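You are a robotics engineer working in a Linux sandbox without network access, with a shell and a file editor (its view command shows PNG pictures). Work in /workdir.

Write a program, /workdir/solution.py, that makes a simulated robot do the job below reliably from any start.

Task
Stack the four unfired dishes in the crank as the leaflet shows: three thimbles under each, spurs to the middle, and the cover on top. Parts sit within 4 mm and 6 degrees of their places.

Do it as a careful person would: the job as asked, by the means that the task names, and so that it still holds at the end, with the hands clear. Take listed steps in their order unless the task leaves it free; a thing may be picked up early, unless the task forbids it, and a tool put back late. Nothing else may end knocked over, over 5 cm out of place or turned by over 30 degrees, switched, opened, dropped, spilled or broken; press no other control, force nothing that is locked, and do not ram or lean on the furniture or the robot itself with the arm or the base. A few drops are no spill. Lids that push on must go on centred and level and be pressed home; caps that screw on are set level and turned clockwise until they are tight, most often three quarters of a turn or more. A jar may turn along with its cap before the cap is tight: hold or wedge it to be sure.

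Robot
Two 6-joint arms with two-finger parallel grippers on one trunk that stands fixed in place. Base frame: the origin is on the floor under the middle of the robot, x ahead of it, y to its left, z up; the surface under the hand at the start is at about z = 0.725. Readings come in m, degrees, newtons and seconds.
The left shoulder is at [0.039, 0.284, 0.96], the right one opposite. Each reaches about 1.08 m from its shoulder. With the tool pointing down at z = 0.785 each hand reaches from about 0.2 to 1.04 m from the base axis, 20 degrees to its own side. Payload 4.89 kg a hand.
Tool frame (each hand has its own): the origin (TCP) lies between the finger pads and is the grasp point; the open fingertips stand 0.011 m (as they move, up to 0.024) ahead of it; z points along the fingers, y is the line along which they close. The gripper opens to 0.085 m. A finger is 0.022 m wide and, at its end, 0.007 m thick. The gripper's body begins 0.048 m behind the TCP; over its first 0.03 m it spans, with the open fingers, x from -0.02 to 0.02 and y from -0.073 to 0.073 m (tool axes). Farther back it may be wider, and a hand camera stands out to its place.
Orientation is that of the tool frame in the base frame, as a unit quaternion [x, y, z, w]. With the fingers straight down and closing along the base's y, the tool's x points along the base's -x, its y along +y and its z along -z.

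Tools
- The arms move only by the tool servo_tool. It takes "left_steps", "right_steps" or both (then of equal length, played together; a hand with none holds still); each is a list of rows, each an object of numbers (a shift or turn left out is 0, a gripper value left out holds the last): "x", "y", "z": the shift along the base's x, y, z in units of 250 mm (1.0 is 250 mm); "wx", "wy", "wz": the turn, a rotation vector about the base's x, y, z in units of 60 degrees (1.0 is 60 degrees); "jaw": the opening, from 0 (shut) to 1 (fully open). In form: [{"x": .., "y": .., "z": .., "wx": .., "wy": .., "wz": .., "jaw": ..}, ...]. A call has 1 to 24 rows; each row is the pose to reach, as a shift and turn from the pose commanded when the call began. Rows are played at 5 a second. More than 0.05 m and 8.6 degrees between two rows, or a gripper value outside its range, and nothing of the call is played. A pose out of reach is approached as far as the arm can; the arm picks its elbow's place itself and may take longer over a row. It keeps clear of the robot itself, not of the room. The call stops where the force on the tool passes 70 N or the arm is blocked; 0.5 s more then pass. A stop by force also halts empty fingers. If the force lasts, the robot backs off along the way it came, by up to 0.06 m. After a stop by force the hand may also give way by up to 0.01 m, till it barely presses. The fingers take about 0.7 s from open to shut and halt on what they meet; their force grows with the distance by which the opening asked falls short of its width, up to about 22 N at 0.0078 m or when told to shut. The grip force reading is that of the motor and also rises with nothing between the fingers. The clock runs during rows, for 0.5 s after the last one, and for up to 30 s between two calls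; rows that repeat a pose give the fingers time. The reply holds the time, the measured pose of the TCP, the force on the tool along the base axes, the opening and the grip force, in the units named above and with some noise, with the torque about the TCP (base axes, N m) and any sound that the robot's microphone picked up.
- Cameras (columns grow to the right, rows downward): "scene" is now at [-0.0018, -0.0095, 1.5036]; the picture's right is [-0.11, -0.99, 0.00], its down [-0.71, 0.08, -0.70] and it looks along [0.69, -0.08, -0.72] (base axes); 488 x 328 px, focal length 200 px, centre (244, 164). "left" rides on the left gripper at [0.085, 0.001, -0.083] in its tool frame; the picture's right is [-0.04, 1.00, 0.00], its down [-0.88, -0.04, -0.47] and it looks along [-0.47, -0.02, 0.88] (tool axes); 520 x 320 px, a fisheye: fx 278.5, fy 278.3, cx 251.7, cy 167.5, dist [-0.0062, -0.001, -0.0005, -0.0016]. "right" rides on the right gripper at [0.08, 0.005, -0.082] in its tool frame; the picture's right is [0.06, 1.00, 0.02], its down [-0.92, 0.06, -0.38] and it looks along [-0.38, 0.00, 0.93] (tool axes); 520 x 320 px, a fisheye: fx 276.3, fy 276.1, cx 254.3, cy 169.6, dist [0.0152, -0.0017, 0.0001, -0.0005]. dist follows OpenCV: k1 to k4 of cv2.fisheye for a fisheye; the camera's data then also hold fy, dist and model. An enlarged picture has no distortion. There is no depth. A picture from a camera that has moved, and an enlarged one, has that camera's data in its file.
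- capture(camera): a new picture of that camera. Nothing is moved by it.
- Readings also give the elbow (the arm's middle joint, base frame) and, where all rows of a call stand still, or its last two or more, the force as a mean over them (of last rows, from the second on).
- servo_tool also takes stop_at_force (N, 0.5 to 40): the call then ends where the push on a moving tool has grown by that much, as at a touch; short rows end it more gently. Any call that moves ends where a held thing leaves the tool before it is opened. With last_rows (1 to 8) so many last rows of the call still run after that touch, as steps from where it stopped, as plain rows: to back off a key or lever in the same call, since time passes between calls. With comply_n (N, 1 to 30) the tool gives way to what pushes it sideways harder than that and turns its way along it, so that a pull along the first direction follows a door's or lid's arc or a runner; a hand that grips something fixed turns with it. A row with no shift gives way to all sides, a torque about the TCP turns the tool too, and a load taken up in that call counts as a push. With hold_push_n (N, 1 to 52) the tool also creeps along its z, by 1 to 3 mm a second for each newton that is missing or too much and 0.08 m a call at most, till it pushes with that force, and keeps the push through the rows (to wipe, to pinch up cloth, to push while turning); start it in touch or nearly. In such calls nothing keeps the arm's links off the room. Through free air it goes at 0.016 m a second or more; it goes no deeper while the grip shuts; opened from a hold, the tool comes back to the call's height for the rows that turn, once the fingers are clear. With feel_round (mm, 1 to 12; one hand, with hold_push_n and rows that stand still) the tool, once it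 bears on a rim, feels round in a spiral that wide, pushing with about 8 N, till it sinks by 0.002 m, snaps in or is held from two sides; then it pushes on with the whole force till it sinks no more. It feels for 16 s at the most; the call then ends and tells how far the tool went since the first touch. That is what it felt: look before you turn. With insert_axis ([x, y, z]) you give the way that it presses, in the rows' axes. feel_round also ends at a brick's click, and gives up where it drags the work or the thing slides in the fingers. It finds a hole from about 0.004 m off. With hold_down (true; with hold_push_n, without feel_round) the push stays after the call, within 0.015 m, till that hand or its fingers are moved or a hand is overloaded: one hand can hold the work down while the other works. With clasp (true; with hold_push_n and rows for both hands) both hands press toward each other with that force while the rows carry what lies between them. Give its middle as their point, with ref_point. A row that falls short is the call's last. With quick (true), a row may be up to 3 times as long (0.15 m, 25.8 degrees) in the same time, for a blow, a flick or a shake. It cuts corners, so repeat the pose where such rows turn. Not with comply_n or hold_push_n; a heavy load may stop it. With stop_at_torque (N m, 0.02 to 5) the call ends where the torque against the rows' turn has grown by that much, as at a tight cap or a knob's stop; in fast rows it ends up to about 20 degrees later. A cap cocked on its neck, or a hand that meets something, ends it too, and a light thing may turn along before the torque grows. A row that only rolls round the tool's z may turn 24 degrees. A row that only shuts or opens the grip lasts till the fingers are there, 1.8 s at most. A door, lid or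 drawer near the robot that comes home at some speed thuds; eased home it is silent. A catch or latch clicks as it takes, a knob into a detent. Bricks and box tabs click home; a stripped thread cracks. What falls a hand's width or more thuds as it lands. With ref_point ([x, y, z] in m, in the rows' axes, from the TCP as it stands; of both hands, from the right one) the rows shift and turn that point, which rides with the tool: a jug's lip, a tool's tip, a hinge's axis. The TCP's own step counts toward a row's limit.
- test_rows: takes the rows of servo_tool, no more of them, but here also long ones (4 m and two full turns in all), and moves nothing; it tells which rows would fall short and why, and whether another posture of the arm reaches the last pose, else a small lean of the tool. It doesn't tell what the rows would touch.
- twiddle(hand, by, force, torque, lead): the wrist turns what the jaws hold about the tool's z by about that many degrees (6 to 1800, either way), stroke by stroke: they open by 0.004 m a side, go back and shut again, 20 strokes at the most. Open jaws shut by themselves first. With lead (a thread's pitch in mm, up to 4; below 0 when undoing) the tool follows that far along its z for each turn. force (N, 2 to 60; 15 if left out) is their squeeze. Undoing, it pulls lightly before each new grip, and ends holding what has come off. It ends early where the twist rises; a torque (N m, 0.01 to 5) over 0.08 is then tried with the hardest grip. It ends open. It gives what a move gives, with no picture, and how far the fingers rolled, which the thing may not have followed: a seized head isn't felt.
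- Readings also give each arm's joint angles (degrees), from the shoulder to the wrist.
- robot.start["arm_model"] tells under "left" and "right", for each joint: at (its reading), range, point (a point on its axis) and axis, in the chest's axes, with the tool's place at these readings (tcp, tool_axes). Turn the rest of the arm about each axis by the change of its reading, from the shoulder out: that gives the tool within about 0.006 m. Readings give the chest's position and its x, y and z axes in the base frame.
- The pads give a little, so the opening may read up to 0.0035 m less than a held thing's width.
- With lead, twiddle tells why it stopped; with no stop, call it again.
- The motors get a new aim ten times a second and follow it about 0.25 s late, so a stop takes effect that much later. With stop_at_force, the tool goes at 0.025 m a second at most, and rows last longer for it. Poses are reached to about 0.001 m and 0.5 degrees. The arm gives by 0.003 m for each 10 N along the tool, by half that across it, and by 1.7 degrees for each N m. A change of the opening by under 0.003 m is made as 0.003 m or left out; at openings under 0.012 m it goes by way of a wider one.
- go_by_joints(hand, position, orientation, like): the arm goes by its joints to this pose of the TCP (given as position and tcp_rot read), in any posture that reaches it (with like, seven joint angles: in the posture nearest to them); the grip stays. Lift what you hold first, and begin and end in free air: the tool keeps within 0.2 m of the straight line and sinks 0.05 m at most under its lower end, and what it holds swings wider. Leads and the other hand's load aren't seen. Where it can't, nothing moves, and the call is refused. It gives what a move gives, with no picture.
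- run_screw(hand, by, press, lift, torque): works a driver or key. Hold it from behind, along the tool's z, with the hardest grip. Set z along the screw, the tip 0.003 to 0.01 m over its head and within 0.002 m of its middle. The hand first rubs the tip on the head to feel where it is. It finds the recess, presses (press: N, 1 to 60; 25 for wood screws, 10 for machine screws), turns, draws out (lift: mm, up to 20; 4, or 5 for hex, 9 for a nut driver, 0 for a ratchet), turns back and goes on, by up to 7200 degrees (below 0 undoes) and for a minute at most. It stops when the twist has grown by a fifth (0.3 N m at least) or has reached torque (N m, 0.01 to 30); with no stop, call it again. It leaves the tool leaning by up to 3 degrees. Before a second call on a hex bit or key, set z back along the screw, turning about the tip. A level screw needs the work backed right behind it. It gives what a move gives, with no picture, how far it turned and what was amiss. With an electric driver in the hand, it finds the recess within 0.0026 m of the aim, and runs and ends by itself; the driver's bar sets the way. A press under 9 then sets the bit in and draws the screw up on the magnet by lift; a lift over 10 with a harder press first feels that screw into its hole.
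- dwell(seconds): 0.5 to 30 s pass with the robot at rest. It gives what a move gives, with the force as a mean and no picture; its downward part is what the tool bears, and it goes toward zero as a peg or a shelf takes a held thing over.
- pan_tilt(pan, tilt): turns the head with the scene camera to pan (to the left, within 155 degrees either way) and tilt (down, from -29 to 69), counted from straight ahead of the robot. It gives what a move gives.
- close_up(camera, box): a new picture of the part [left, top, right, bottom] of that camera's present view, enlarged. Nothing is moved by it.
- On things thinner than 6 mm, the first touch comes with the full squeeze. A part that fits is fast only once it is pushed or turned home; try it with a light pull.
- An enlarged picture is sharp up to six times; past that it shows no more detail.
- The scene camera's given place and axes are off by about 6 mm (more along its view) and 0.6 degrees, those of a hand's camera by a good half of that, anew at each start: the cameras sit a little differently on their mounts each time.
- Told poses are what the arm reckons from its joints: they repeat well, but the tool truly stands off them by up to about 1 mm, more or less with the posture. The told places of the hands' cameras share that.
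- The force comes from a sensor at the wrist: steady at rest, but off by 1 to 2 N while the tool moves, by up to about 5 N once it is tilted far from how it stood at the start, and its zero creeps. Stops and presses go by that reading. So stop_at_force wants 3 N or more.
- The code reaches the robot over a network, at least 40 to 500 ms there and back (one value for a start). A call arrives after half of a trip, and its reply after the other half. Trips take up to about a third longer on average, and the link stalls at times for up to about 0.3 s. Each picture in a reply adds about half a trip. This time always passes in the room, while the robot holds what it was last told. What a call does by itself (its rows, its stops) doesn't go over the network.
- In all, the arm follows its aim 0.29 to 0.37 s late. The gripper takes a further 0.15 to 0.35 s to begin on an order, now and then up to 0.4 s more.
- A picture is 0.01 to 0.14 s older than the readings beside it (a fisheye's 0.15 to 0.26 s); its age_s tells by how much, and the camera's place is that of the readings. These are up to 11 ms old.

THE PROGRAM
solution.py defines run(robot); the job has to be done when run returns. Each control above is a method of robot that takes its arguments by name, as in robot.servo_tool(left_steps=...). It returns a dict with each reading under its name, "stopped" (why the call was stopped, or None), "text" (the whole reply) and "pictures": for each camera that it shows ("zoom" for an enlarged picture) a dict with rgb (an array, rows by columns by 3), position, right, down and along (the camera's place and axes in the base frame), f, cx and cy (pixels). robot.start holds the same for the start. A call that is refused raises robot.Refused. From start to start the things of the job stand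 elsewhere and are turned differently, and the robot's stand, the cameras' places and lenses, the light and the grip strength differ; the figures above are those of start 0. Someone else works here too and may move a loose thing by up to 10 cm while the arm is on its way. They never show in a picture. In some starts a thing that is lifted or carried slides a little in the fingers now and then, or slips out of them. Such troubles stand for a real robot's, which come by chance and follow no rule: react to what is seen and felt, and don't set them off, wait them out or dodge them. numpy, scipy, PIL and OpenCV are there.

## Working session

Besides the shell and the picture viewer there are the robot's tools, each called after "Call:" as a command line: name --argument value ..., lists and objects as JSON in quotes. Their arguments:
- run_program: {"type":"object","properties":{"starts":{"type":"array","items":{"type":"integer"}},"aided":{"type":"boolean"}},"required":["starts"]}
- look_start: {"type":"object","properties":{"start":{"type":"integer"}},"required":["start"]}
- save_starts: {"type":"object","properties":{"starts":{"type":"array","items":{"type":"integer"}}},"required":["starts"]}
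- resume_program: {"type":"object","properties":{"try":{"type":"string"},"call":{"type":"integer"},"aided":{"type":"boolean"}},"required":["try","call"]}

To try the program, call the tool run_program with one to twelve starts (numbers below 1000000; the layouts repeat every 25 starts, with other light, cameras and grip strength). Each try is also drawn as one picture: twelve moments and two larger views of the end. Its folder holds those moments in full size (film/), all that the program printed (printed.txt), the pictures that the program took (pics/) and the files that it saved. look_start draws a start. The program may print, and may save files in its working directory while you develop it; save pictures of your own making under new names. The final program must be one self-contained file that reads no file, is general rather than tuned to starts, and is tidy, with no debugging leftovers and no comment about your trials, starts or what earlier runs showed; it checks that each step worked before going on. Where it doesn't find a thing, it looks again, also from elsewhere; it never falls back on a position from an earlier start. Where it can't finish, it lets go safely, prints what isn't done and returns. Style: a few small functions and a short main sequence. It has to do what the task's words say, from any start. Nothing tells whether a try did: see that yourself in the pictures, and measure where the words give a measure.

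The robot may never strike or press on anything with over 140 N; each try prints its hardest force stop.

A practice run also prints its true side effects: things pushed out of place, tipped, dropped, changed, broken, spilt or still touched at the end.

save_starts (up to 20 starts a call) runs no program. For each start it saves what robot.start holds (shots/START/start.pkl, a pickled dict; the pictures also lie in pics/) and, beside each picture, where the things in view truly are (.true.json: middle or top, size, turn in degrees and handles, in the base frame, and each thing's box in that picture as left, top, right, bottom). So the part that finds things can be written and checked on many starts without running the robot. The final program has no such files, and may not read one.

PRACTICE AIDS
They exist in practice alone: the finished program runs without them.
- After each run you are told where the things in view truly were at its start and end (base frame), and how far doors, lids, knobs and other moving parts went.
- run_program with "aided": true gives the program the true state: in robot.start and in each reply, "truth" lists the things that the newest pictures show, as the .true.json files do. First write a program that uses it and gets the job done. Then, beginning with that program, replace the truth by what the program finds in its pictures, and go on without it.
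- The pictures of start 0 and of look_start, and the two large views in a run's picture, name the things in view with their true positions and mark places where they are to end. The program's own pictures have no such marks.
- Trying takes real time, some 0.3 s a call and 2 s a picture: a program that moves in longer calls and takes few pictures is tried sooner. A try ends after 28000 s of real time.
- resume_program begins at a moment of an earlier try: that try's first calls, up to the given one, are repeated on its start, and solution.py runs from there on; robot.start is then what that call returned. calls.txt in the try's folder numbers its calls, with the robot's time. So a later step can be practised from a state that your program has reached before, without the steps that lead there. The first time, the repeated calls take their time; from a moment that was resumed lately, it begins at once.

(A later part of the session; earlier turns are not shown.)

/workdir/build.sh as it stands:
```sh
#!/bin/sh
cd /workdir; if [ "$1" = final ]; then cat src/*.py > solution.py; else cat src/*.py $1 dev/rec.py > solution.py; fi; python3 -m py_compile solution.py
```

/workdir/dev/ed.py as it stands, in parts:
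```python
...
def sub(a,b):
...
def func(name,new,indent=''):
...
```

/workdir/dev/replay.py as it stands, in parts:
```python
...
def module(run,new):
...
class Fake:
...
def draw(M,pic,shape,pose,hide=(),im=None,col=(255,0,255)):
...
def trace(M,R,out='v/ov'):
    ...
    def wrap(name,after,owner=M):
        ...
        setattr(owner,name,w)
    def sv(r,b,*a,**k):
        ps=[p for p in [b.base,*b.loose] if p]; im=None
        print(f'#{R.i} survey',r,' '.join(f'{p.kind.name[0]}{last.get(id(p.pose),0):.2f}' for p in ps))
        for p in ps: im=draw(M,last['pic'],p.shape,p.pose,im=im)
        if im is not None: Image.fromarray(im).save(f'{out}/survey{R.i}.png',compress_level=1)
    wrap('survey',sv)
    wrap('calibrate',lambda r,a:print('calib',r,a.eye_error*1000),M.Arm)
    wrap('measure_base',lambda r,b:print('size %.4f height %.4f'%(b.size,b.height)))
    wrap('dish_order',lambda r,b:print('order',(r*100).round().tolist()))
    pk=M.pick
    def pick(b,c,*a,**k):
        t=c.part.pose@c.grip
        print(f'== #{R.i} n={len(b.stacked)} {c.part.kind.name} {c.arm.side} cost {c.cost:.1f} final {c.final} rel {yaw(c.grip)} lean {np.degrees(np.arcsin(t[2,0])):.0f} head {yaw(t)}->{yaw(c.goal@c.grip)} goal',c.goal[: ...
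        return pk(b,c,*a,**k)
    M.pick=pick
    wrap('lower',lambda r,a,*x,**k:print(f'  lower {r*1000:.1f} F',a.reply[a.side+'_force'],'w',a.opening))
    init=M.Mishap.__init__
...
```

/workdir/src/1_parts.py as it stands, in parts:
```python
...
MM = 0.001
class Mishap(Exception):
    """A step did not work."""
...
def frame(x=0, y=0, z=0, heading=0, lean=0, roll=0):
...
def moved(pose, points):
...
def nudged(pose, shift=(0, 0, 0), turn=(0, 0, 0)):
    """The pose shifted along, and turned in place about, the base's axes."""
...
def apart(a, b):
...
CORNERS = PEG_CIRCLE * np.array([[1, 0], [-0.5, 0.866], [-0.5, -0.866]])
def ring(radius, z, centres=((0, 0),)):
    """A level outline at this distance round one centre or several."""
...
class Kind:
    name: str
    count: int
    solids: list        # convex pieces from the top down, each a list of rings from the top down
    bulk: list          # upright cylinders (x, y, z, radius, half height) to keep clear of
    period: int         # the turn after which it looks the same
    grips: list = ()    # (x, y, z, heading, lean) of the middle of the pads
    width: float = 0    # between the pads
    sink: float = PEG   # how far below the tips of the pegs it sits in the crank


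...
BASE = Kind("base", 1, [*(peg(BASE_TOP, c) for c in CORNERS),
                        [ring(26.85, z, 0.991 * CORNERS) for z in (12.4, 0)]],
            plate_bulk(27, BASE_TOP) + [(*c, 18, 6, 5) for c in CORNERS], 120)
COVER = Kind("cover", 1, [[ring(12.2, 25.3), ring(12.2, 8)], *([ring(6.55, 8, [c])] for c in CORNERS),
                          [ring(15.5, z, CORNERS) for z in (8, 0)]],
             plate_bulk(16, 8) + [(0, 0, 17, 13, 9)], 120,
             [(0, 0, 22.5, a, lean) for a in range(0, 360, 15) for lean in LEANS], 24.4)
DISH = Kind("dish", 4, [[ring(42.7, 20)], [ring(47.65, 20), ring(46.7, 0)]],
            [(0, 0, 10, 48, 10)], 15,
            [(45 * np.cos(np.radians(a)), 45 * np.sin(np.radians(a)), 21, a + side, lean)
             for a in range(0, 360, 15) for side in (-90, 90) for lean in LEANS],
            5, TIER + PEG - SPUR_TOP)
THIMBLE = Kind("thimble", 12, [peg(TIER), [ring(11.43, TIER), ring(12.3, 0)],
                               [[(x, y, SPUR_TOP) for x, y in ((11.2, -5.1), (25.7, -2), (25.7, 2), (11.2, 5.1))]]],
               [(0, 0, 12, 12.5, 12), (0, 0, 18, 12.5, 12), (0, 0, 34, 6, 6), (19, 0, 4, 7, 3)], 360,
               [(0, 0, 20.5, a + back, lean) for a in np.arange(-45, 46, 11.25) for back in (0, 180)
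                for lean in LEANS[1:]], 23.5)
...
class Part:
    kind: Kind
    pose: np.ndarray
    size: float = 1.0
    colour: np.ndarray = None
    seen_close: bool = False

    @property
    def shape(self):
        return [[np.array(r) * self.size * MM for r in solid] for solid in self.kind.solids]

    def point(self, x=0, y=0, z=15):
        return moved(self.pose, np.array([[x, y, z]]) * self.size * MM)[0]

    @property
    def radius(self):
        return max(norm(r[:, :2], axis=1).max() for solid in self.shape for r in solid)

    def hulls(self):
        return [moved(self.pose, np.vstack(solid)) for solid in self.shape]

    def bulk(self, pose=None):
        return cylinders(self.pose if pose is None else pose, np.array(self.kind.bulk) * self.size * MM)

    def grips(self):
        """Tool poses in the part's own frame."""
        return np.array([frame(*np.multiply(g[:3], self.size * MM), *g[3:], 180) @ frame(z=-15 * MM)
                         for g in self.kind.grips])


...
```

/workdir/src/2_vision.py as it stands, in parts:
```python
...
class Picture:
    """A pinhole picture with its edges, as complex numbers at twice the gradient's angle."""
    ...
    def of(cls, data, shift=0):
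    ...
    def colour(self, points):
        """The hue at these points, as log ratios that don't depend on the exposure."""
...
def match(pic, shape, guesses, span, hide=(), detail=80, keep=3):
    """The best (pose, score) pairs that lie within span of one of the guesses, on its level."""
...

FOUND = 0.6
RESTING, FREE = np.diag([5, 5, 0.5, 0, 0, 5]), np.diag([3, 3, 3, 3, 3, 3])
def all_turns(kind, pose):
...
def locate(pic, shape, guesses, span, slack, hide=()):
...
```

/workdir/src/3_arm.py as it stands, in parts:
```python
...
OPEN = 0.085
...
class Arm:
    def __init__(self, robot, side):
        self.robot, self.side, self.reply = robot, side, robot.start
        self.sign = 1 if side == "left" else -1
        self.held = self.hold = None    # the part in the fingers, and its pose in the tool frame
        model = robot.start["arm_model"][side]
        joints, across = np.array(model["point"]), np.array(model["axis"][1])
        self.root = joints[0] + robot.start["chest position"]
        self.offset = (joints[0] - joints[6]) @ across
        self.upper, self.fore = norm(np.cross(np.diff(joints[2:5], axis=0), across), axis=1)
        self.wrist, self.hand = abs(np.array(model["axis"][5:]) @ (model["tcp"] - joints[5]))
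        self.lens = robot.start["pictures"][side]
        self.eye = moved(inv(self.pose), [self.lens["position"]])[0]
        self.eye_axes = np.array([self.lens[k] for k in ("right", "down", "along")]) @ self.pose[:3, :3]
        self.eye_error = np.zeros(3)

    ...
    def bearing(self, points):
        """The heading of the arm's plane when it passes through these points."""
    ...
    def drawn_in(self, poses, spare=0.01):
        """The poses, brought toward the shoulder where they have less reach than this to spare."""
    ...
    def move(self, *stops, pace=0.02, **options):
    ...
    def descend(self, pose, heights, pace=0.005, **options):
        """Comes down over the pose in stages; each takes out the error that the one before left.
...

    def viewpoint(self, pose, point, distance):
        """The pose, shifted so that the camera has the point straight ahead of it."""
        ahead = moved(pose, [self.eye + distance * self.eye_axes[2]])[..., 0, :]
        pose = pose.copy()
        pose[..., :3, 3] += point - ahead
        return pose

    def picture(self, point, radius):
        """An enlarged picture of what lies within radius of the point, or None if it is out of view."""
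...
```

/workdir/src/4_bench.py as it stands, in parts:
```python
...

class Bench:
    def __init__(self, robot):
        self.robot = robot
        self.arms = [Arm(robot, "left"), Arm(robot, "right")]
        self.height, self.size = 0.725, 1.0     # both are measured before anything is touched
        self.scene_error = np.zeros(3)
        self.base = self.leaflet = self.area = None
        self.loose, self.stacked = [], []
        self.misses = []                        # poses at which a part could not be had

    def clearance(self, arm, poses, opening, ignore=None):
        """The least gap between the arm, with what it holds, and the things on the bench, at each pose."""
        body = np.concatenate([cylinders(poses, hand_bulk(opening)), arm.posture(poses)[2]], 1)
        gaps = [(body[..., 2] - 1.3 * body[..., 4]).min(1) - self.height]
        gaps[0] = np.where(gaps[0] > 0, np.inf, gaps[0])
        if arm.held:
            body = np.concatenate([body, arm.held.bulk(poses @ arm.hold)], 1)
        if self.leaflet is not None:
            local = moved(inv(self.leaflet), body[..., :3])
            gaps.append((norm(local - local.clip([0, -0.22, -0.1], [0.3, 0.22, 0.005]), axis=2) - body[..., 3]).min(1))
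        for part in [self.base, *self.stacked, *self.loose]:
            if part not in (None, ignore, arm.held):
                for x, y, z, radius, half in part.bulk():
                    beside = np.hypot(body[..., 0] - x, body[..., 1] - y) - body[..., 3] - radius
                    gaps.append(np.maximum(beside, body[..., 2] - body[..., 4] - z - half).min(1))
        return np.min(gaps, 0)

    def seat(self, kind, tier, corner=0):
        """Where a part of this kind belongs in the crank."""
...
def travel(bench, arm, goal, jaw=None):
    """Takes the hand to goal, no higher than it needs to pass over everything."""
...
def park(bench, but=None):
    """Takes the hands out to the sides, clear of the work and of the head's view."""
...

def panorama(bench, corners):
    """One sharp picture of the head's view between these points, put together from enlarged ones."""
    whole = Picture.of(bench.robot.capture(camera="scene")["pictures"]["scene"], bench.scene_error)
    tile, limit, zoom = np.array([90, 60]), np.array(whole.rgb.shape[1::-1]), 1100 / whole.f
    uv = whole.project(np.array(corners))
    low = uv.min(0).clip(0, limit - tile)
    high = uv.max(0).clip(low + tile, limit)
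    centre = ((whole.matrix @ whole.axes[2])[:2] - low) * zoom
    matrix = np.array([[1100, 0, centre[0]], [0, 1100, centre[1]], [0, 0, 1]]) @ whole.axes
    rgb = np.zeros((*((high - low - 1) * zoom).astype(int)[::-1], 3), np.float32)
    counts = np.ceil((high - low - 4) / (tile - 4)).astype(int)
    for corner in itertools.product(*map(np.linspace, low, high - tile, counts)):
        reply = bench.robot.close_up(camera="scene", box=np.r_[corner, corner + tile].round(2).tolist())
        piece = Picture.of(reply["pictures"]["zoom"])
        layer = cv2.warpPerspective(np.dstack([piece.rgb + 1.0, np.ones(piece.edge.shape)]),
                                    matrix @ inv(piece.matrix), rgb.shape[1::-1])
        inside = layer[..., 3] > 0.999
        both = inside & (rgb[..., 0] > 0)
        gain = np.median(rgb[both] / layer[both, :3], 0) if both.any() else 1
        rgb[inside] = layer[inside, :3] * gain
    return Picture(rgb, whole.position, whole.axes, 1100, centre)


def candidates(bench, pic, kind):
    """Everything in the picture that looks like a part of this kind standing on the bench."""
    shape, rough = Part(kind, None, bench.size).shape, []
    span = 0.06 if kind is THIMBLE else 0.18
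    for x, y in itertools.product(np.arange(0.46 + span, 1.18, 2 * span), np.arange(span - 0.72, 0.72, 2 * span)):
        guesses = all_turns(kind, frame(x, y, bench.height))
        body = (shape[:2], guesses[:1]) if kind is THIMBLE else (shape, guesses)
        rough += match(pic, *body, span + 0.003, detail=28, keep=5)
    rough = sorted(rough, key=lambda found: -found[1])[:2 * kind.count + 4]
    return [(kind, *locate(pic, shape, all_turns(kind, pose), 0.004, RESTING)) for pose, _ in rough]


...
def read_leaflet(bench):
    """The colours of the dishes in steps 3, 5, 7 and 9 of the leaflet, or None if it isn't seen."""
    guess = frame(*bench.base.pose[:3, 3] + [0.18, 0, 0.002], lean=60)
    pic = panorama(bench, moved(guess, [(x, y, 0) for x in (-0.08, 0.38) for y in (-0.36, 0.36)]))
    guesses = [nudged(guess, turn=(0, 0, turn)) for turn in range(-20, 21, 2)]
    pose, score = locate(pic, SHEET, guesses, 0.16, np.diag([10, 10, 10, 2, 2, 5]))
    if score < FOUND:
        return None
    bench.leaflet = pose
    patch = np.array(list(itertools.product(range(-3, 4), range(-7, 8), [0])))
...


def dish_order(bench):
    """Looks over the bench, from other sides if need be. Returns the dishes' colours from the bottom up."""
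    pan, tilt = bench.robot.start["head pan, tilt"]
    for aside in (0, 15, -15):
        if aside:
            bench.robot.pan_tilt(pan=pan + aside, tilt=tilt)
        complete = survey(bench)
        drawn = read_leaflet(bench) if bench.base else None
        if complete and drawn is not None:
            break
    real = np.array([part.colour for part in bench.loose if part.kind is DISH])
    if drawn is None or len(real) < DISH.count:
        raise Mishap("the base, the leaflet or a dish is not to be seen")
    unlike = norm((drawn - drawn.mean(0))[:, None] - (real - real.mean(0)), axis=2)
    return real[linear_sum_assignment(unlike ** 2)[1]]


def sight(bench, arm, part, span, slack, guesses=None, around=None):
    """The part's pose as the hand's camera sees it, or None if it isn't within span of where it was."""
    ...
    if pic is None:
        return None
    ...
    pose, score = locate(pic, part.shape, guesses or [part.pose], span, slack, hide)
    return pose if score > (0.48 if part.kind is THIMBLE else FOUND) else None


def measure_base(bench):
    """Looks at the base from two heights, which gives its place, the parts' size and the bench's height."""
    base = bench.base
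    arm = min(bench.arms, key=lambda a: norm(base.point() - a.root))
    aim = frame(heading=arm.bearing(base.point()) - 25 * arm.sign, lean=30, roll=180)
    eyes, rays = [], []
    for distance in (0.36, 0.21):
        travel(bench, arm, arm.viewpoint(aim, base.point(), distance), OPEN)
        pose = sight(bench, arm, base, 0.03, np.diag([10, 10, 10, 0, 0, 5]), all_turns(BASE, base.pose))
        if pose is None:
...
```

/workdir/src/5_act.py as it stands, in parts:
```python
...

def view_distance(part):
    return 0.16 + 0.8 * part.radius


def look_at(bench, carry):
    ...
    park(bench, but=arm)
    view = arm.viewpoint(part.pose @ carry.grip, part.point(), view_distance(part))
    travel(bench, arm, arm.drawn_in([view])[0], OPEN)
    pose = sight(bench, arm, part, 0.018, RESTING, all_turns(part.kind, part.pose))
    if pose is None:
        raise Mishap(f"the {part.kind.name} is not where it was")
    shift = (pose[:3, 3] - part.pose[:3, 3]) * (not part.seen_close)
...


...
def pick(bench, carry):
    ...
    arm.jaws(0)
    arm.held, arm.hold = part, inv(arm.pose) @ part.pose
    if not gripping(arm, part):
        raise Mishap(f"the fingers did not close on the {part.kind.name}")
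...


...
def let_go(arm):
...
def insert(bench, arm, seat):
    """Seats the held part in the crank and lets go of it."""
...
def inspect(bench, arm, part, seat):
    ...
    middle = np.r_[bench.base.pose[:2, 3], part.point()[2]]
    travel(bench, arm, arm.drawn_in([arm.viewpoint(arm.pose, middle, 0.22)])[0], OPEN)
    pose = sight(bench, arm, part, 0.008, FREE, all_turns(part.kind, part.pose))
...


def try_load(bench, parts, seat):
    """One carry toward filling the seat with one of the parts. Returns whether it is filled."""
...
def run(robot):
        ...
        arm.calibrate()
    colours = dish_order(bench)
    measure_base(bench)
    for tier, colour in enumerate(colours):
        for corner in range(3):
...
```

```bash
cd /workdir && cat > /tmp/e.py <<'EOF'
import sys; sys.path.insert(0,'dev')
from ed import *
sub("""        self.misses = []                        # poses at which a part could not be had
""","""        self.misses = []                        # poses where a closer look showed nothing

    def missing(self):
        kinds = [part.kind for part in [self.base, *self.stacked, *self.loose] if part]
        return [kind for kind in KINDS if kinds.count(kind) < kind.count]
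""")
sub("SHEET = ","KINDS = (BASE, COVER, DISH, THIMBLE)\nSHEET = ")
func('candidates','''
def candidates(bench, pic, kind, low, high):
    """Everything between these corners that looks like a part of this kind, the likeliest first."""
    shape, rough = Part(kind, None, bench.size).shape, []
    span = 0.06 if kind is THIMBLE else 0.18
    for x, y in itertools.product(*(np.arange(a + span, b, 2 * span) for a, b in zip(low, high))):
        guesses = all_turns(kind, frame(x, y, bench.height))
        body = (shape[:2], guesses[:1]) if kind is THIMBLE else (shape, guesses)
        rough += match(pic, *body, span + 0.003, detail=28, keep=5)
    rough = sorted(rough, key=lambda found: -found[1])[:2 * kind.count + 4]
    found = [locate(pic, shape, all_turns(kind, pose), 0.004, RESTING) for pose, _ in rough]
    return [Part(kind, pose, bench.size, pic.colour(moved(pose, ring(20, 15) * MM)))
            for pose, score in sorted(found, key=lambda f: -f[1]) if score > kind.sure]
''')
sub("    period: int ","    sure: float         # the share of its edges by which it is known\n    period: int ")
sub("for c in CORNERS], 120)","for c in CORNERS], 0.55, 120)")
sub("[(0, 0, 17, 13, 9)], 120,","[(0, 0, 17, 13, 9)], 0.55, 120,")
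sub("[(0, 0, 10, 48, 10)], 15,","[(0, 0, 10, 48, 10)], 0.6, 15,")
sub("(19, 0, 4, 7, 3)], 360,","(19, 0, 4, 7, 3)], 0.48, 360,")
sub("(0.48 if part.kind is THIMBLE else FOUND)","part.kind.sure")
func('survey','''
def take_stock(bench, parts):
    """Keeps as many of these parts as the job has, first come first, and none within another."""
    kept = [bench.base, *bench.stacked] if bench.base else []
    for part in parts:
        taken = any((norm(p.bulk()[:, :2] - part.point()[:2], axis=1) < p.bulk()[:, 3]).any() for p in kept)
        if not taken and sum(p.kind is part.kind for p in kept) < part.kind.count:
            kept.append(part)
    bench.base = next((p for p in kept if p.kind is BASE), None)
    bench.loose = [p for p in kept if p is not bench.base and p not in bench.stacked]


def survey(bench):
    """Finds the parts with the head's camera, and with the hands' for as long as any is missing.

    Parts that can't be seen now, as behind the stack, are kept where they were last seen.
    """
    park(bench)
    pic = panorama(bench, [(x, y, bench.height) for x in (0.48, 1.2) for y in (-0.7, 0.7)])
    found = [part for kind in KINDS for part in candidates(bench, pic, kind, (0.46, -0.72), (1.18, 0.72))
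             if all(apart(part.pose, miss) > 0.01 for miss in bench.misses)]
    take_stock(bench, found + bench.loose)
    for x, y in itertools.product((0.93, 0.65), (0, -0.3, 0.3)):
        if bench.missing():
            spot = np.array([x, y, bench.height])
            pic = look_down(bench, spot, 0.4).picture(spot, 0.2)
            found = [part for kind in bench.missing() for part in candidates(bench, pic, kind, spot[:2] - 0.18, spot[:2] + 0.18)]
            take_stock(bench, bench.loose + found)
''')
sub('''def panorama(''','''def look_down(bench, point, distance):
    """Brings the camera of the nearer hand over the point. Returns that arm."""
    arm = min(bench.arms, key=lambda a: norm(point - a.root))
    park(bench, but=arm)
    aim = frame(heading=arm.bearing(point) - 25 * arm.sign, lean=30, roll=180)
    travel(bench, arm, arm.viewpoint(aim, point, distance), OPEN)
    return arm


def panorama(''')
func('viewpoint','''
    def viewpoint(self, pose, point, distance):
        """The pose, shifted so that the camera has the point straight ahead, as nearly as it reaches."""
        ahead = moved(pose, [self.eye + distance * self.eye_axes[2]])[0]
        return self.drawn_in([nudged(pose, point - ahead)])[0]
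''','    ')
sub('''    arm = min(bench.arms, key=lambda a: norm(base.point() - a.root))
    aim = frame(heading=arm.bearing(base.point()) - 25 * arm.sign, lean=30, roll=180)
    eyes, rays = [], []''','''    eyes, rays = [], []''')
sub("        travel(bench, arm, arm.viewpoint(aim, base.point(), distance), OPEN)\n","        arm = look_down(bench, base.point(), distance)\n")
sub('''    view = arm.viewpoint(part.pose @ carry.grip, part.point(), view_distance(part))
    travel(bench, arm, arm.drawn_in([view])[0], OPEN)
    pose = sight(bench, arm, part, 0.018, RESTING, all_turns(part.kind, part.pose))
    if pose is None:
''','''    travel(bench, arm, arm.viewpoint(part.pose @ carry.grip, part.point(), 0.16 + 0.8 * part.radius), OPEN)
    pose = sight(bench, arm, part, 0.018, RESTING, all_turns(part.kind, part.pose))
    if pose is None:
        bench.loose.remove(part)
        bench.misses.append(part.pose)
''')
func('view_distance','')
sub("arm.drawn_in([arm.viewpoint(arm.pose, middle, 0.22)])[0]","arm.viewpoint(arm.pose, middle, 0.22)")
func('dish_order','''
def dish_order(bench):
    """Looks over the bench, from other sides if need be. Returns the dishes' colours from the bottom up."""
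    pan, tilt = bench.robot.start["head pan, tilt"]
    for aside in (0, 15, -15):
        if aside:
            bench.robot.pan_tilt(pan=pan + aside, tilt=tilt)
        survey(bench)
        drawn = read_leaflet(bench) if bench.base else None
        if drawn is not None and DISH not in bench.missing():
            real = np.array([part.colour for part in bench.loose if part.kind is DISH])
            unlike = norm((drawn - drawn.mean(0))[:, None] - (real - real.mean(0)), axis=2)
            return real[linear_sum_assignment(unlike ** 2)[1]]
    raise Mishap("the base, the leaflet or a dish is not to be seen")
''')
sub("    arm.held, arm.hold = part, inv(arm.pose) @ part.pose\n","    arm.held, arm.hold, arm.taken_at = part, inv(arm.pose) @ part.pose, arm.pose\n")
sub("        model = robot.start","        self.taken_at = None            # the tool's pose when it took that part\n        model = robot.start")
func('load','''
def stand_clear(bench):
    """Puts back what a hand still holds, and takes both hands away."""
    for arm in bench.arms:
        if arm.held and arm.opening < 2 * MM:
            bench.loose.remove(arm.held)
            arm.held = None
        if arm.held:
            if apart(arm.pose, arm.taken_at) > 5 * MM:
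                travel(bench, arm, frame(z=0.06) @ arm.taken_at)
            arm.descend(arm.taken_at, [0], 2 * MM, stop_at_force=5)
            let_go(arm)
        while bench.clearance(arm, arm.pose[None], arm.opening)[0] < 0.015 and arm.pose[2, 3] < bench.height + 0.25:
            arm.move(*arm.drawn_in([frame(z=0.03) @ arm.pose]), pace=0.01)
    park(bench)


def load(bench, kind, tier, corner=0, colour=None):
    for _ in range(8):
        parts = sorted((p for p in bench.loose if p.kind is kind), key=lambda p: -p.pose[0, 3])
        if colour is not None:
            parts = [min(parts, key=lambda p: norm(p.colour - colour))]
        far = [p for p in parts if p.pose[0, 3] > bench.base.pose[0, 3] - 0.03]
        amiss = [p for p in parts if apart(p.pose, bench.base.pose) < 0.07]
        try:
            if try_load(bench, amiss or far or parts, bench.seat(kind, tier, corner)):
                return
        except Mishap as trouble:
            print(f"{trouble}; looking again")
            stand_clear(bench)
            survey(bench)
    raise Mishap("gave up")
''')
EOF
python3 /tmp/e.py; ./build.sh; ls runs/005_start5 runs/005_start5/pics | head -30; cat dev/mos.py | head -40
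```

```text
runs/005_start5:
calls.txt
film
film.png
log.pkl
pics
printed.txt
solution.py

runs/005_start5/pics:
000_left.json
000_left.png
000_right.json
000_right.png
000_scene.json
000_scene.png
004_scene.json
004_scene.png
005_zoom.json
005_zoom.png
006_zoom.json
006_zoom.png
007_zoom.json
007_zoom.png
008_zoom.json
008_zoom.png
009_zoom.json
009_zoom.png
010_zoom.json
010_zoom.png
import pickle,numpy as np,cv2
def load(run,zoom=5):
    L=pickle.load(open(f'runs/{run}/log.pkl','rb'))
    tiles=[l['pic'] for l in L if l['tag']=='tile']
    f=1100
    lo=np.min([[-t['cx']/t['f'],-t['cy']/t['f']] for t in tiles],0)*f
    hi=np.max([[(488-t['cx'])/t['f'],(328-t['cy'])/t['f']] for t in tiles],0)*f
    W,H=(hi-lo).astype(int); M=np.zeros((H,W,3),np.uint8)
    for t in tiles:
        k=f/t['f']
        cv2.warpAffine(t['rgb'],np.array([[k,0,-k*t['cx']-lo[0]],[0,k,-k*t['cy']-lo[1]]]),(W,H),M,borderMode=cv2.BORDER_TRANSPARENT)
    return dict(tiles[0],rgb=M,f=f,cx=-lo[0],cy=-lo[1]),L[0]['truth']
if __name__=='__main__':
    from PIL import Image
    for s in (5,7,8):
        Image.fromarray(load(f'005_start{s}')[0]['rgb']).save(f'v/m{s}.png')
```

```bash
cd /workdir && cat > dev/sv.py <<'EOF'
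"""sv.py RUN... : scores of true and false candidates in the first panorama"""
import sys,pickle
sys.path.insert(0,'dev')
from replay import *
import mos
M=module(None,True)
np.set_printoptions(precision=2)
def pano(run):
    if run.startswith('005'):
        d,t=mos.load(run); return M.Picture.of(d),t
    R=Fake(run); R.i=[n for n,_,_ in R.log].index('capture'); b=M.Bench(R)
    return M.panorama(b,[(x,y,0.725) for x in (0.48,1.2) for y in (-0.7,0.7)]),R.truth
names={'thimble':'kiln thimble','dish':'unfired dish','base':'crank base','cover':'crank cover'}
if __name__=='__main__':
  for run in sys.argv[1:]:
    pic,truth=pano(run); b=types.SimpleNamespace(size=1.0,height=0.725); print(run); im=None
    for kind in M.KINDS:
        sure=kind.sure; kind.sure=0; t0=time.time()
        sc={}; loc=M.locate
        def l(*a,**k):
            p,s=loc(*a,**k); sc[id(p)]=s; return p,s
        M.locate=l; ps=M.candidates(b,pic,kind,(0.46,-0.72),(1.18,0.72)); M.locate=loc; kind.sure=sure
        keep=[]
        for p in ps:
            if all(M.apart(p.pose,q.pose)>0.012 for q in keep): keep.append(p)
        T=[t for t in truth or [] if t['name']==names.get(kind.name)]
        print('  ',kind.name,'%.1fs'%(time.time()-t0),' '.join('%.2f%s'%(sc[id(p.pose)],'' if any(np.hypot(*(p.pose[:2,3]-t['centre'][:2]))<0.035 for t in T) else '?') for p in keep[:kind.count+4]))
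        for p in keep:
            if sc[id(p.pose)]>sure: im=draw(M,pic,p.shape,p.pose,im=im)
    Image.fromarray(im).save(f'v/sv_{run}.png')
EOF
python3 dev/sv.py 016_start0 005_start5 005_start7 005_start8
```

```text
016_start0
   base 2.8s 0.66 0.39? 0.35? 0.33? 0.32?
   cover 3.1s 0.78? 0.38? 0.37? 0.32? 0.23?
   dish 0.3s 0.80 0.77 0.77? 0.75 0.36? 0.35? 0.34 0.33
   thimble 6.7s 0.78 0.76 0.76 0.75 0.75 0.74 0.67 0.67 0.66 0.65 0.60 0.59 0.55? 0.50? 0.47? 0.41?
005_start5
   base 2.9s 0.56 0.41? 0.34? 0.33? 0.26?
   cover 3.1s 0.56? 0.39? 0.35? 0.34? 0.33?
   dish 0.3s 0.68 0.67? 0.67 0.61 0.41 0.41 0.38? 0.38
   thimble 6.7s 0.83 0.81 0.81 0.80 0.78 0.78 0.77 0.76 0.76 0.75 0.70 0.69 0.49? 0.42? 0.42? 0.42?
005_start7
   base 2.9s 0.63 0.41? 0.40? 0.33?
   cover 2.9s 0.71? 0.45? 0.43? 0.33? 0.30?
   dish 0.3s 0.65 0.65? 0.60 0.55 0.48 0.47? 0.39 0.39?
   thimble 6.5s 0.86 0.84 0.83 0.83 0.82 0.82 0.81 0.79 0.78 0.78 0.78 0.73? 0.48? 0.47? 0.45? 0.44?
005_start8
   base 2.8s 0.54 0.35? 0.34?
   cover 3.1s 0.51? 0.44? 0.36? 0.31? 0.22?
   dish 0.3s 0.59? 0.57 0.54 0.47 0.40? 0.31? 0.31? 0.28?
   thimble 6.5s 0.69 0.68 0.67 0.62 0.61 0.60 0.59 0.59 0.58 0.58 0.56 0.56 0.54? 0.48? 0.44? 0.44?
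```

```bash
cd /workdir && python3 -c "
from PIL import Image
a=Image.open('v/sv_005_start8.png'); b=Image.open('v/sv_016_start0.png'); print(a.size,b.size)
m=Image.new('RGB',(max(a.width,b.width),a.height+b.height)); m.paste(a,(0,0)); m.paste(b,(0,a.height)); m.save('v/m.png')"
```

```text
(2040, 1017) (1727, 613)
```

View /workdir/v/m.png

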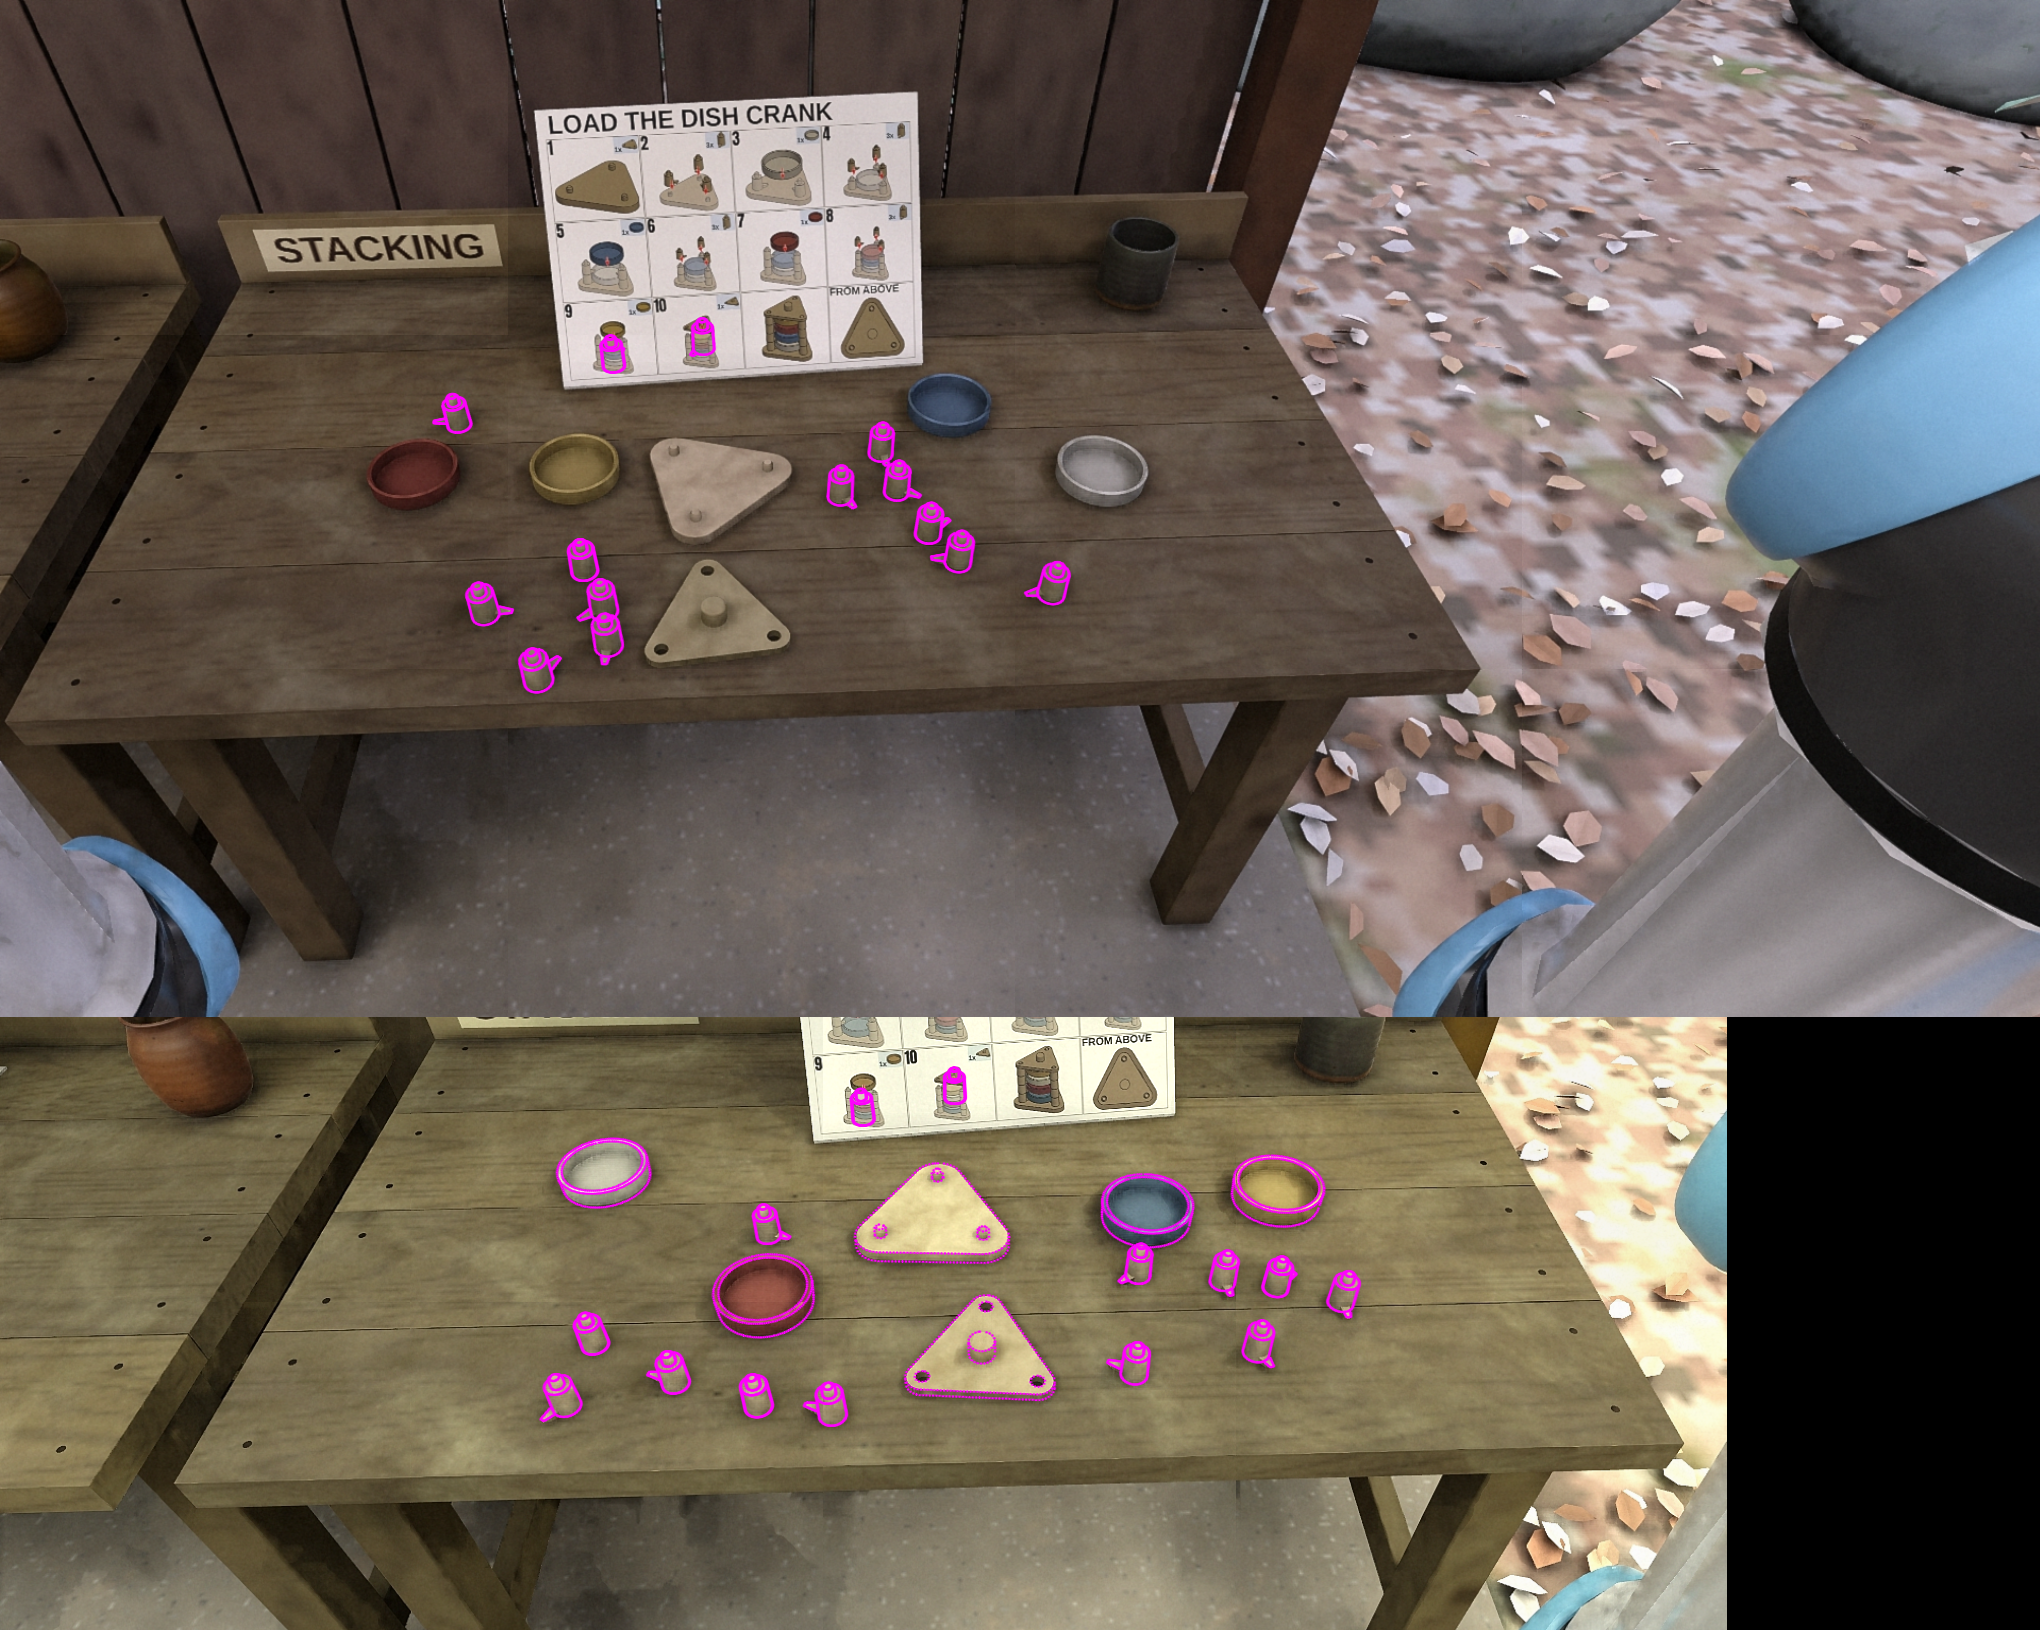

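```bash
cd /workdir && sed -i "s/b=types.SimpleNamespace(size=1.0,height=0.725); print(run); im=None/tb=[t for t in truth if 'base' in t['name']][0]; b=types.SimpleNamespace(size=tb['size'][0]\/0.1595,height=tb['foot_top_z'][0]); pic.grain*=float(os.environ.get('G',1)); print(run,b,pic.grain); im=None/" dev/sv.py && python3 dev/sv.py 016_start0 005_start7 005_start8 & cd /workdir; sleep 1; G=0.5 python3 dev/sv.py 016_start0 005_start7 005_start8 > /tmp/o2.txt; wait; cat /tmp/o2.txt
```

```text
016_start0 namespace(size=0.9843260188087775, height=0.725) 0.09206714
   base 3.0s 0.85 0.38? 0.34? 0.32? 0.31?
   cover 3.0s 0.86? 0.38? 0.35? 0.35? 0.23?
   dish 0.3s 0.86 0.84 0.83? 0.80 0.39? 0.39 0.37? 0.32
   thimble 6.5s 0.80 0.79 0.78 0.77 0.77 0.76 0.69 0.68 0.68 0.67 0.64 0.63 0.52? 0.48? 0.47? 0.41?
005_start7 namespace(size=1.0031347962382444, height=0.732) 0.040083926
   base 2.8s 0.78 0.39? 0.39? 0.39?
   cover 3.1s 0.83? 0.48? 0.44? 0.32? 0.31?
   dish 0.3s 0.77 0.74? 0.73 0.73 0.50 0.47? 0.39? 0.39
   thimble 7.0s 0.86 0.85 0.82 0.82 0.82 0.81 0.81 0.79 0.79 0.78 0.76 0.73 0.48? 0.45? 0.44? 0.44?
005_start8 namespace(size=0.9717868338557993, height=0.717) 0.06505321
   base 3.0s 0.57 0.37?
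   cover 3.1s 0.73? 0.43? 0.36? 0.34? 0.33?
   dish 0.3s 0.76 0.75? 0.73 0.68 0.34? 0.33? 0.30? 0.29?
   thimble 6.7s 0.83 0.80 0.78 0.77 0.74 0.72 0.72 0.71 0.71 0.69 0.69 0.68 0.48? 0.48? 0.45? 0.44?
016_start0 namespace(size=0.9843260188087775, height=0.725) 0.04603357
   base 2.9s 0.88 0.40? 0.36? 0.34? 0.34?
   cover 3.1s 0.89? 0.41? 0.37? 0.37? 0.26?
   dish 0.3s 0.88 0.87 0.86? 0.84 0.47? 0.43 0.39? 0.38
   thimble 6.6s 0.84 0.84 0.82 0.81 0.81 0.80 0.74 0.74 0.72 0.71 0.69 0.67 0.56? 0.50? 0.49? 0.43?
005_start7 namespace(size=1.0031347962382444, height=0.732) 0.020041963
   base 2.9s 0.80 0.42? 0.41? 0.41?
   cover 3.3s 0.86? 0.51? 0.46? 0.35? 0.33?
   dish 0.3s 0.79 0.75? 0.74 0.74 0.54 0.51? 0.42 0.41?
   thimble 7.1s 0.88 0.87 0.85 0.84 0.84 0.84 0.83 0.82 0.81 0.81 0.79 0.76 0.50? 0.48? 0.47? 0.46?
005_start8 namespace(size=0.9717868338557993, height=0.717) 0.032526605
   base 3.0s 0.58 0.40?
   cover 3.2s 0.76? 0.46? 0.39? 0.36? 0.36?
   dish 0.3s 0.77? 0.77 0.77 0.72 0.39? 0.37? 0.35? 0.31?
   thimble 7.0s 0.87 0.82 0.81 0.80 0.77 0.76 0.75 0.75 0.75 0.72 0.72 0.71 0.52? 0.49? 0.47? 0.46?
```

```bash
cd /workdir && cat > /tmp/e.py <<'EOF'
import sys; sys.path.insert(0,'dev')
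from ed import *
func('candidates','''
def candidates(pic, kind, size, level, region=BENCH):
    """Whatever looks most like a part of this kind that stands on this level, within the region."""
    shape, rough = Part(kind, None, size).shape, []
    span = 0.06 if kind is THIMBLE else 0.18
    for x, y in itertools.product(*(np.arange(low + span, high, 2 * span) for low, high in zip(*region))):
        guesses = all_turns(kind, frame(x, y, level))
        body = (shape[:2], guesses[:1]) if kind is THIMBLE else (shape, guesses)
        rough += match(pic, *body, span + 0.003, detail=28, keep=5)
    rough = sorted(rough, key=lambda found: -found[1])[:2 * kind.count + 4]
    found = [locate(pic, shape, all_turns(kind, pose), 0.004, RESTING) for pose, _ in rough]
    return [Part(kind, pose, size, score, pic.colour(moved(pose, ring(20, 15) * MM))) for pose, score in found]
''')
sub("    colour: np.ndarray = None\n","    score: float = 0.0\n    colour: np.ndarray = None\n")
sub("class Bench:","BENCH = (0.46, -0.72), (1.18, 0.72)     # the corners of what is searched\n\n\nclass Bench:")
sub("FOUND = 0.6","FOUND = 0.56")
sub("[0.3, 0.22, 0.005]","[0.3, 0.22, 0.02]")
func('take_stock','''
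def take_stock(bench, found, known=()):
    """Makes the loose parts of those clearly found and then those known, as many as the job has."""
    kept = [bench.base, *bench.stacked]
    found = sorted((part for part in found if part.score > FOUND), key=lambda p: (p.kind is THIMBLE, -p.score))
    for part in [*found, *known]:
        _, across, ahead = moved(inv(bench.leaflet), [part.point()])[0]
        taken = any((norm(p.bulk()[:, :2] - part.point()[:2], axis=1) < p.bulk()[:, 3]).any() for p in kept)
        if not taken and (ahead > 0 or abs(across) > 0.24) and sum(p.kind is part.kind for p in kept) < part.kind.count:
            kept.append(part)
    bench.loose = kept[1 + len(bench.stacked):]
''')
sub("KINDS = (BASE, COVER, DISH, THIMBLE)","LOOSE_KINDS = (COVER, DISH, THIMBLE)")
sub("""[self.base, *self.stacked, *self.loose] if part]
        return [kind for kind in KINDS""","""self.stacked + self.loose]
        return [kind for kind in LOOSE_KINDS""")
func('survey','''
def overview(bench):
    park(bench)
    return panorama(bench, [(x, y, bench.height) for x, y in itertools.product(*zip(*BENCH))])


def survey(bench):
    """Finds the loose parts with the head's camera, and with the hands' for as long as any is missing.

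    Parts that can't be seen now, as behind the stack, are kept where they were last seen.
    """
    pic = overview(bench)
    found = [part for kind in LOOSE_KINDS for part in candidates(pic, kind, bench.size, bench.height)
             if all(apart(part.pose, miss) > 0.01 for miss in bench.misses)]
    take_stock(bench, found, bench.loose)
    for x, y in itertools.product((0.93, 0.65), (0, -0.3, 0.3)):
        if bench.missing():
            spot, region = np.array([x, y, bench.height]), ((x - 0.18, y - 0.18), (x + 0.18, y + 0.18))
            pic = look_down(bench, spot, 0.4).picture(spot, 0.2)
            found = [part for kind in bench.missing() for part in candidates(pic, kind, bench.size, spot[2], region)]
            take_stock(bench, found + bench.loose)
''')
func('dish_order','')
func('measure_base','''
def find_base(bench):
    """Finds the base and looks at it from two heights, which gives the parts' size and the bench's height."""
    pic = overview(bench)
    found = [part for size in (0.96, 1, 1.04) for part in candidates(pic, BASE, size, bench.height)]
    base = max(found, key=lambda part: part.score)
    line = (base.pose[:3, 3] - pic.position) / norm(base.pose[:3, 3] - pic.position)
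    eyes, rays = [], []
    for distance in (0.36, 0.21):
        arm = look_down(bench, base.point(), distance)
        guesses = [nudged(base.pose, (0, 0, k * distance / 60), (0, 0, turn)) for k in range(-4, 5) for turn in (-2, 0, 2)]
        base.pose = sight(bench, arm, base, 0.03, np.diag([10, 10, 10, 0, 0, 5]), guesses)
        if base.pose is None:
            raise Mishap("the base is not to be seen")
        eyes.append(moved(arm.pose, [arm.eye])[0])
        rays.append(base.pose[:3, 3] - eyes[-1])
    factor = (eyes[0] - eyes[1]) @ (rays[1] - rays[0]) / norm(rays[1] - rays[0]) ** 2
    base.pose[:3, 3], base.size = eyes[1] + factor * rays[1], base.size * factor
    bench.base, bench.size, bench.height = base, base.size, base.pose[2, 3]
    bench.scene_error += np.cross(line, np.cross(base.pose[:3, 3] - pic.position, line))


def look_over(bench):
    """Finds everything, from other sides if need be. Returns the dishes' colours from the bottom up."""
    pan, tilt = bench.robot.start["head pan, tilt"]
    for aside in (15, -15, 0):
        try:
            find_base(bench)
            drawn = read_leaflet(bench)
            survey(bench)
            if DISH in bench.missing():
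                raise Mishap("a dish is not to be seen")
            bench.area = ConvexHull([part.point()[:2] for part in [bench.base, *bench.loose]]).equations
            real = np.array([part.colour for part in bench.loose if part.kind is DISH])
            unlike = norm((drawn - drawn.mean(0))[:, None] - (real - real.mean(0)), axis=2)
            return real[linear_sum_assignment(unlike ** 2)[1]]
        except Mishap as trouble:
            print(f"{trouble}; looking again")
            bench.robot.pan_tilt(pan=pan + aside, tilt=tilt)
    raise Mishap("the parts and the leaflet are not all to be found")
''')
sub("colours = dish_order(bench)\n    measure_base(bench)\n","colours = look_over(bench)\n")
sub("""of the leaflet, or None if it isn't seen.\"\"\"
""","""of the leaflet.\"\"\"
    park(bench)
""")
sub("""    if score < FOUND:
        return None
    bench.leaflet""","""    if score < FOUND:
        raise Mishap("the leaflet is not to be seen")
    bench.leaflet""")
EOF
python3 /tmp/e.py; ./build.sh; python3 - <<'EOF'
s=open('/workdir/dev/replay.py').read()
s=s.replace("wrap('measure_base'","wrap('find_base'").replace("wrap('dish_order'","wrap('look_over'").replace("{last.get(id(p.pose),0):.2f}","{p.score:.2f}")
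open('/workdir/dev/replay.py','w').write(s)
EOF
```

```text
(no output)
```

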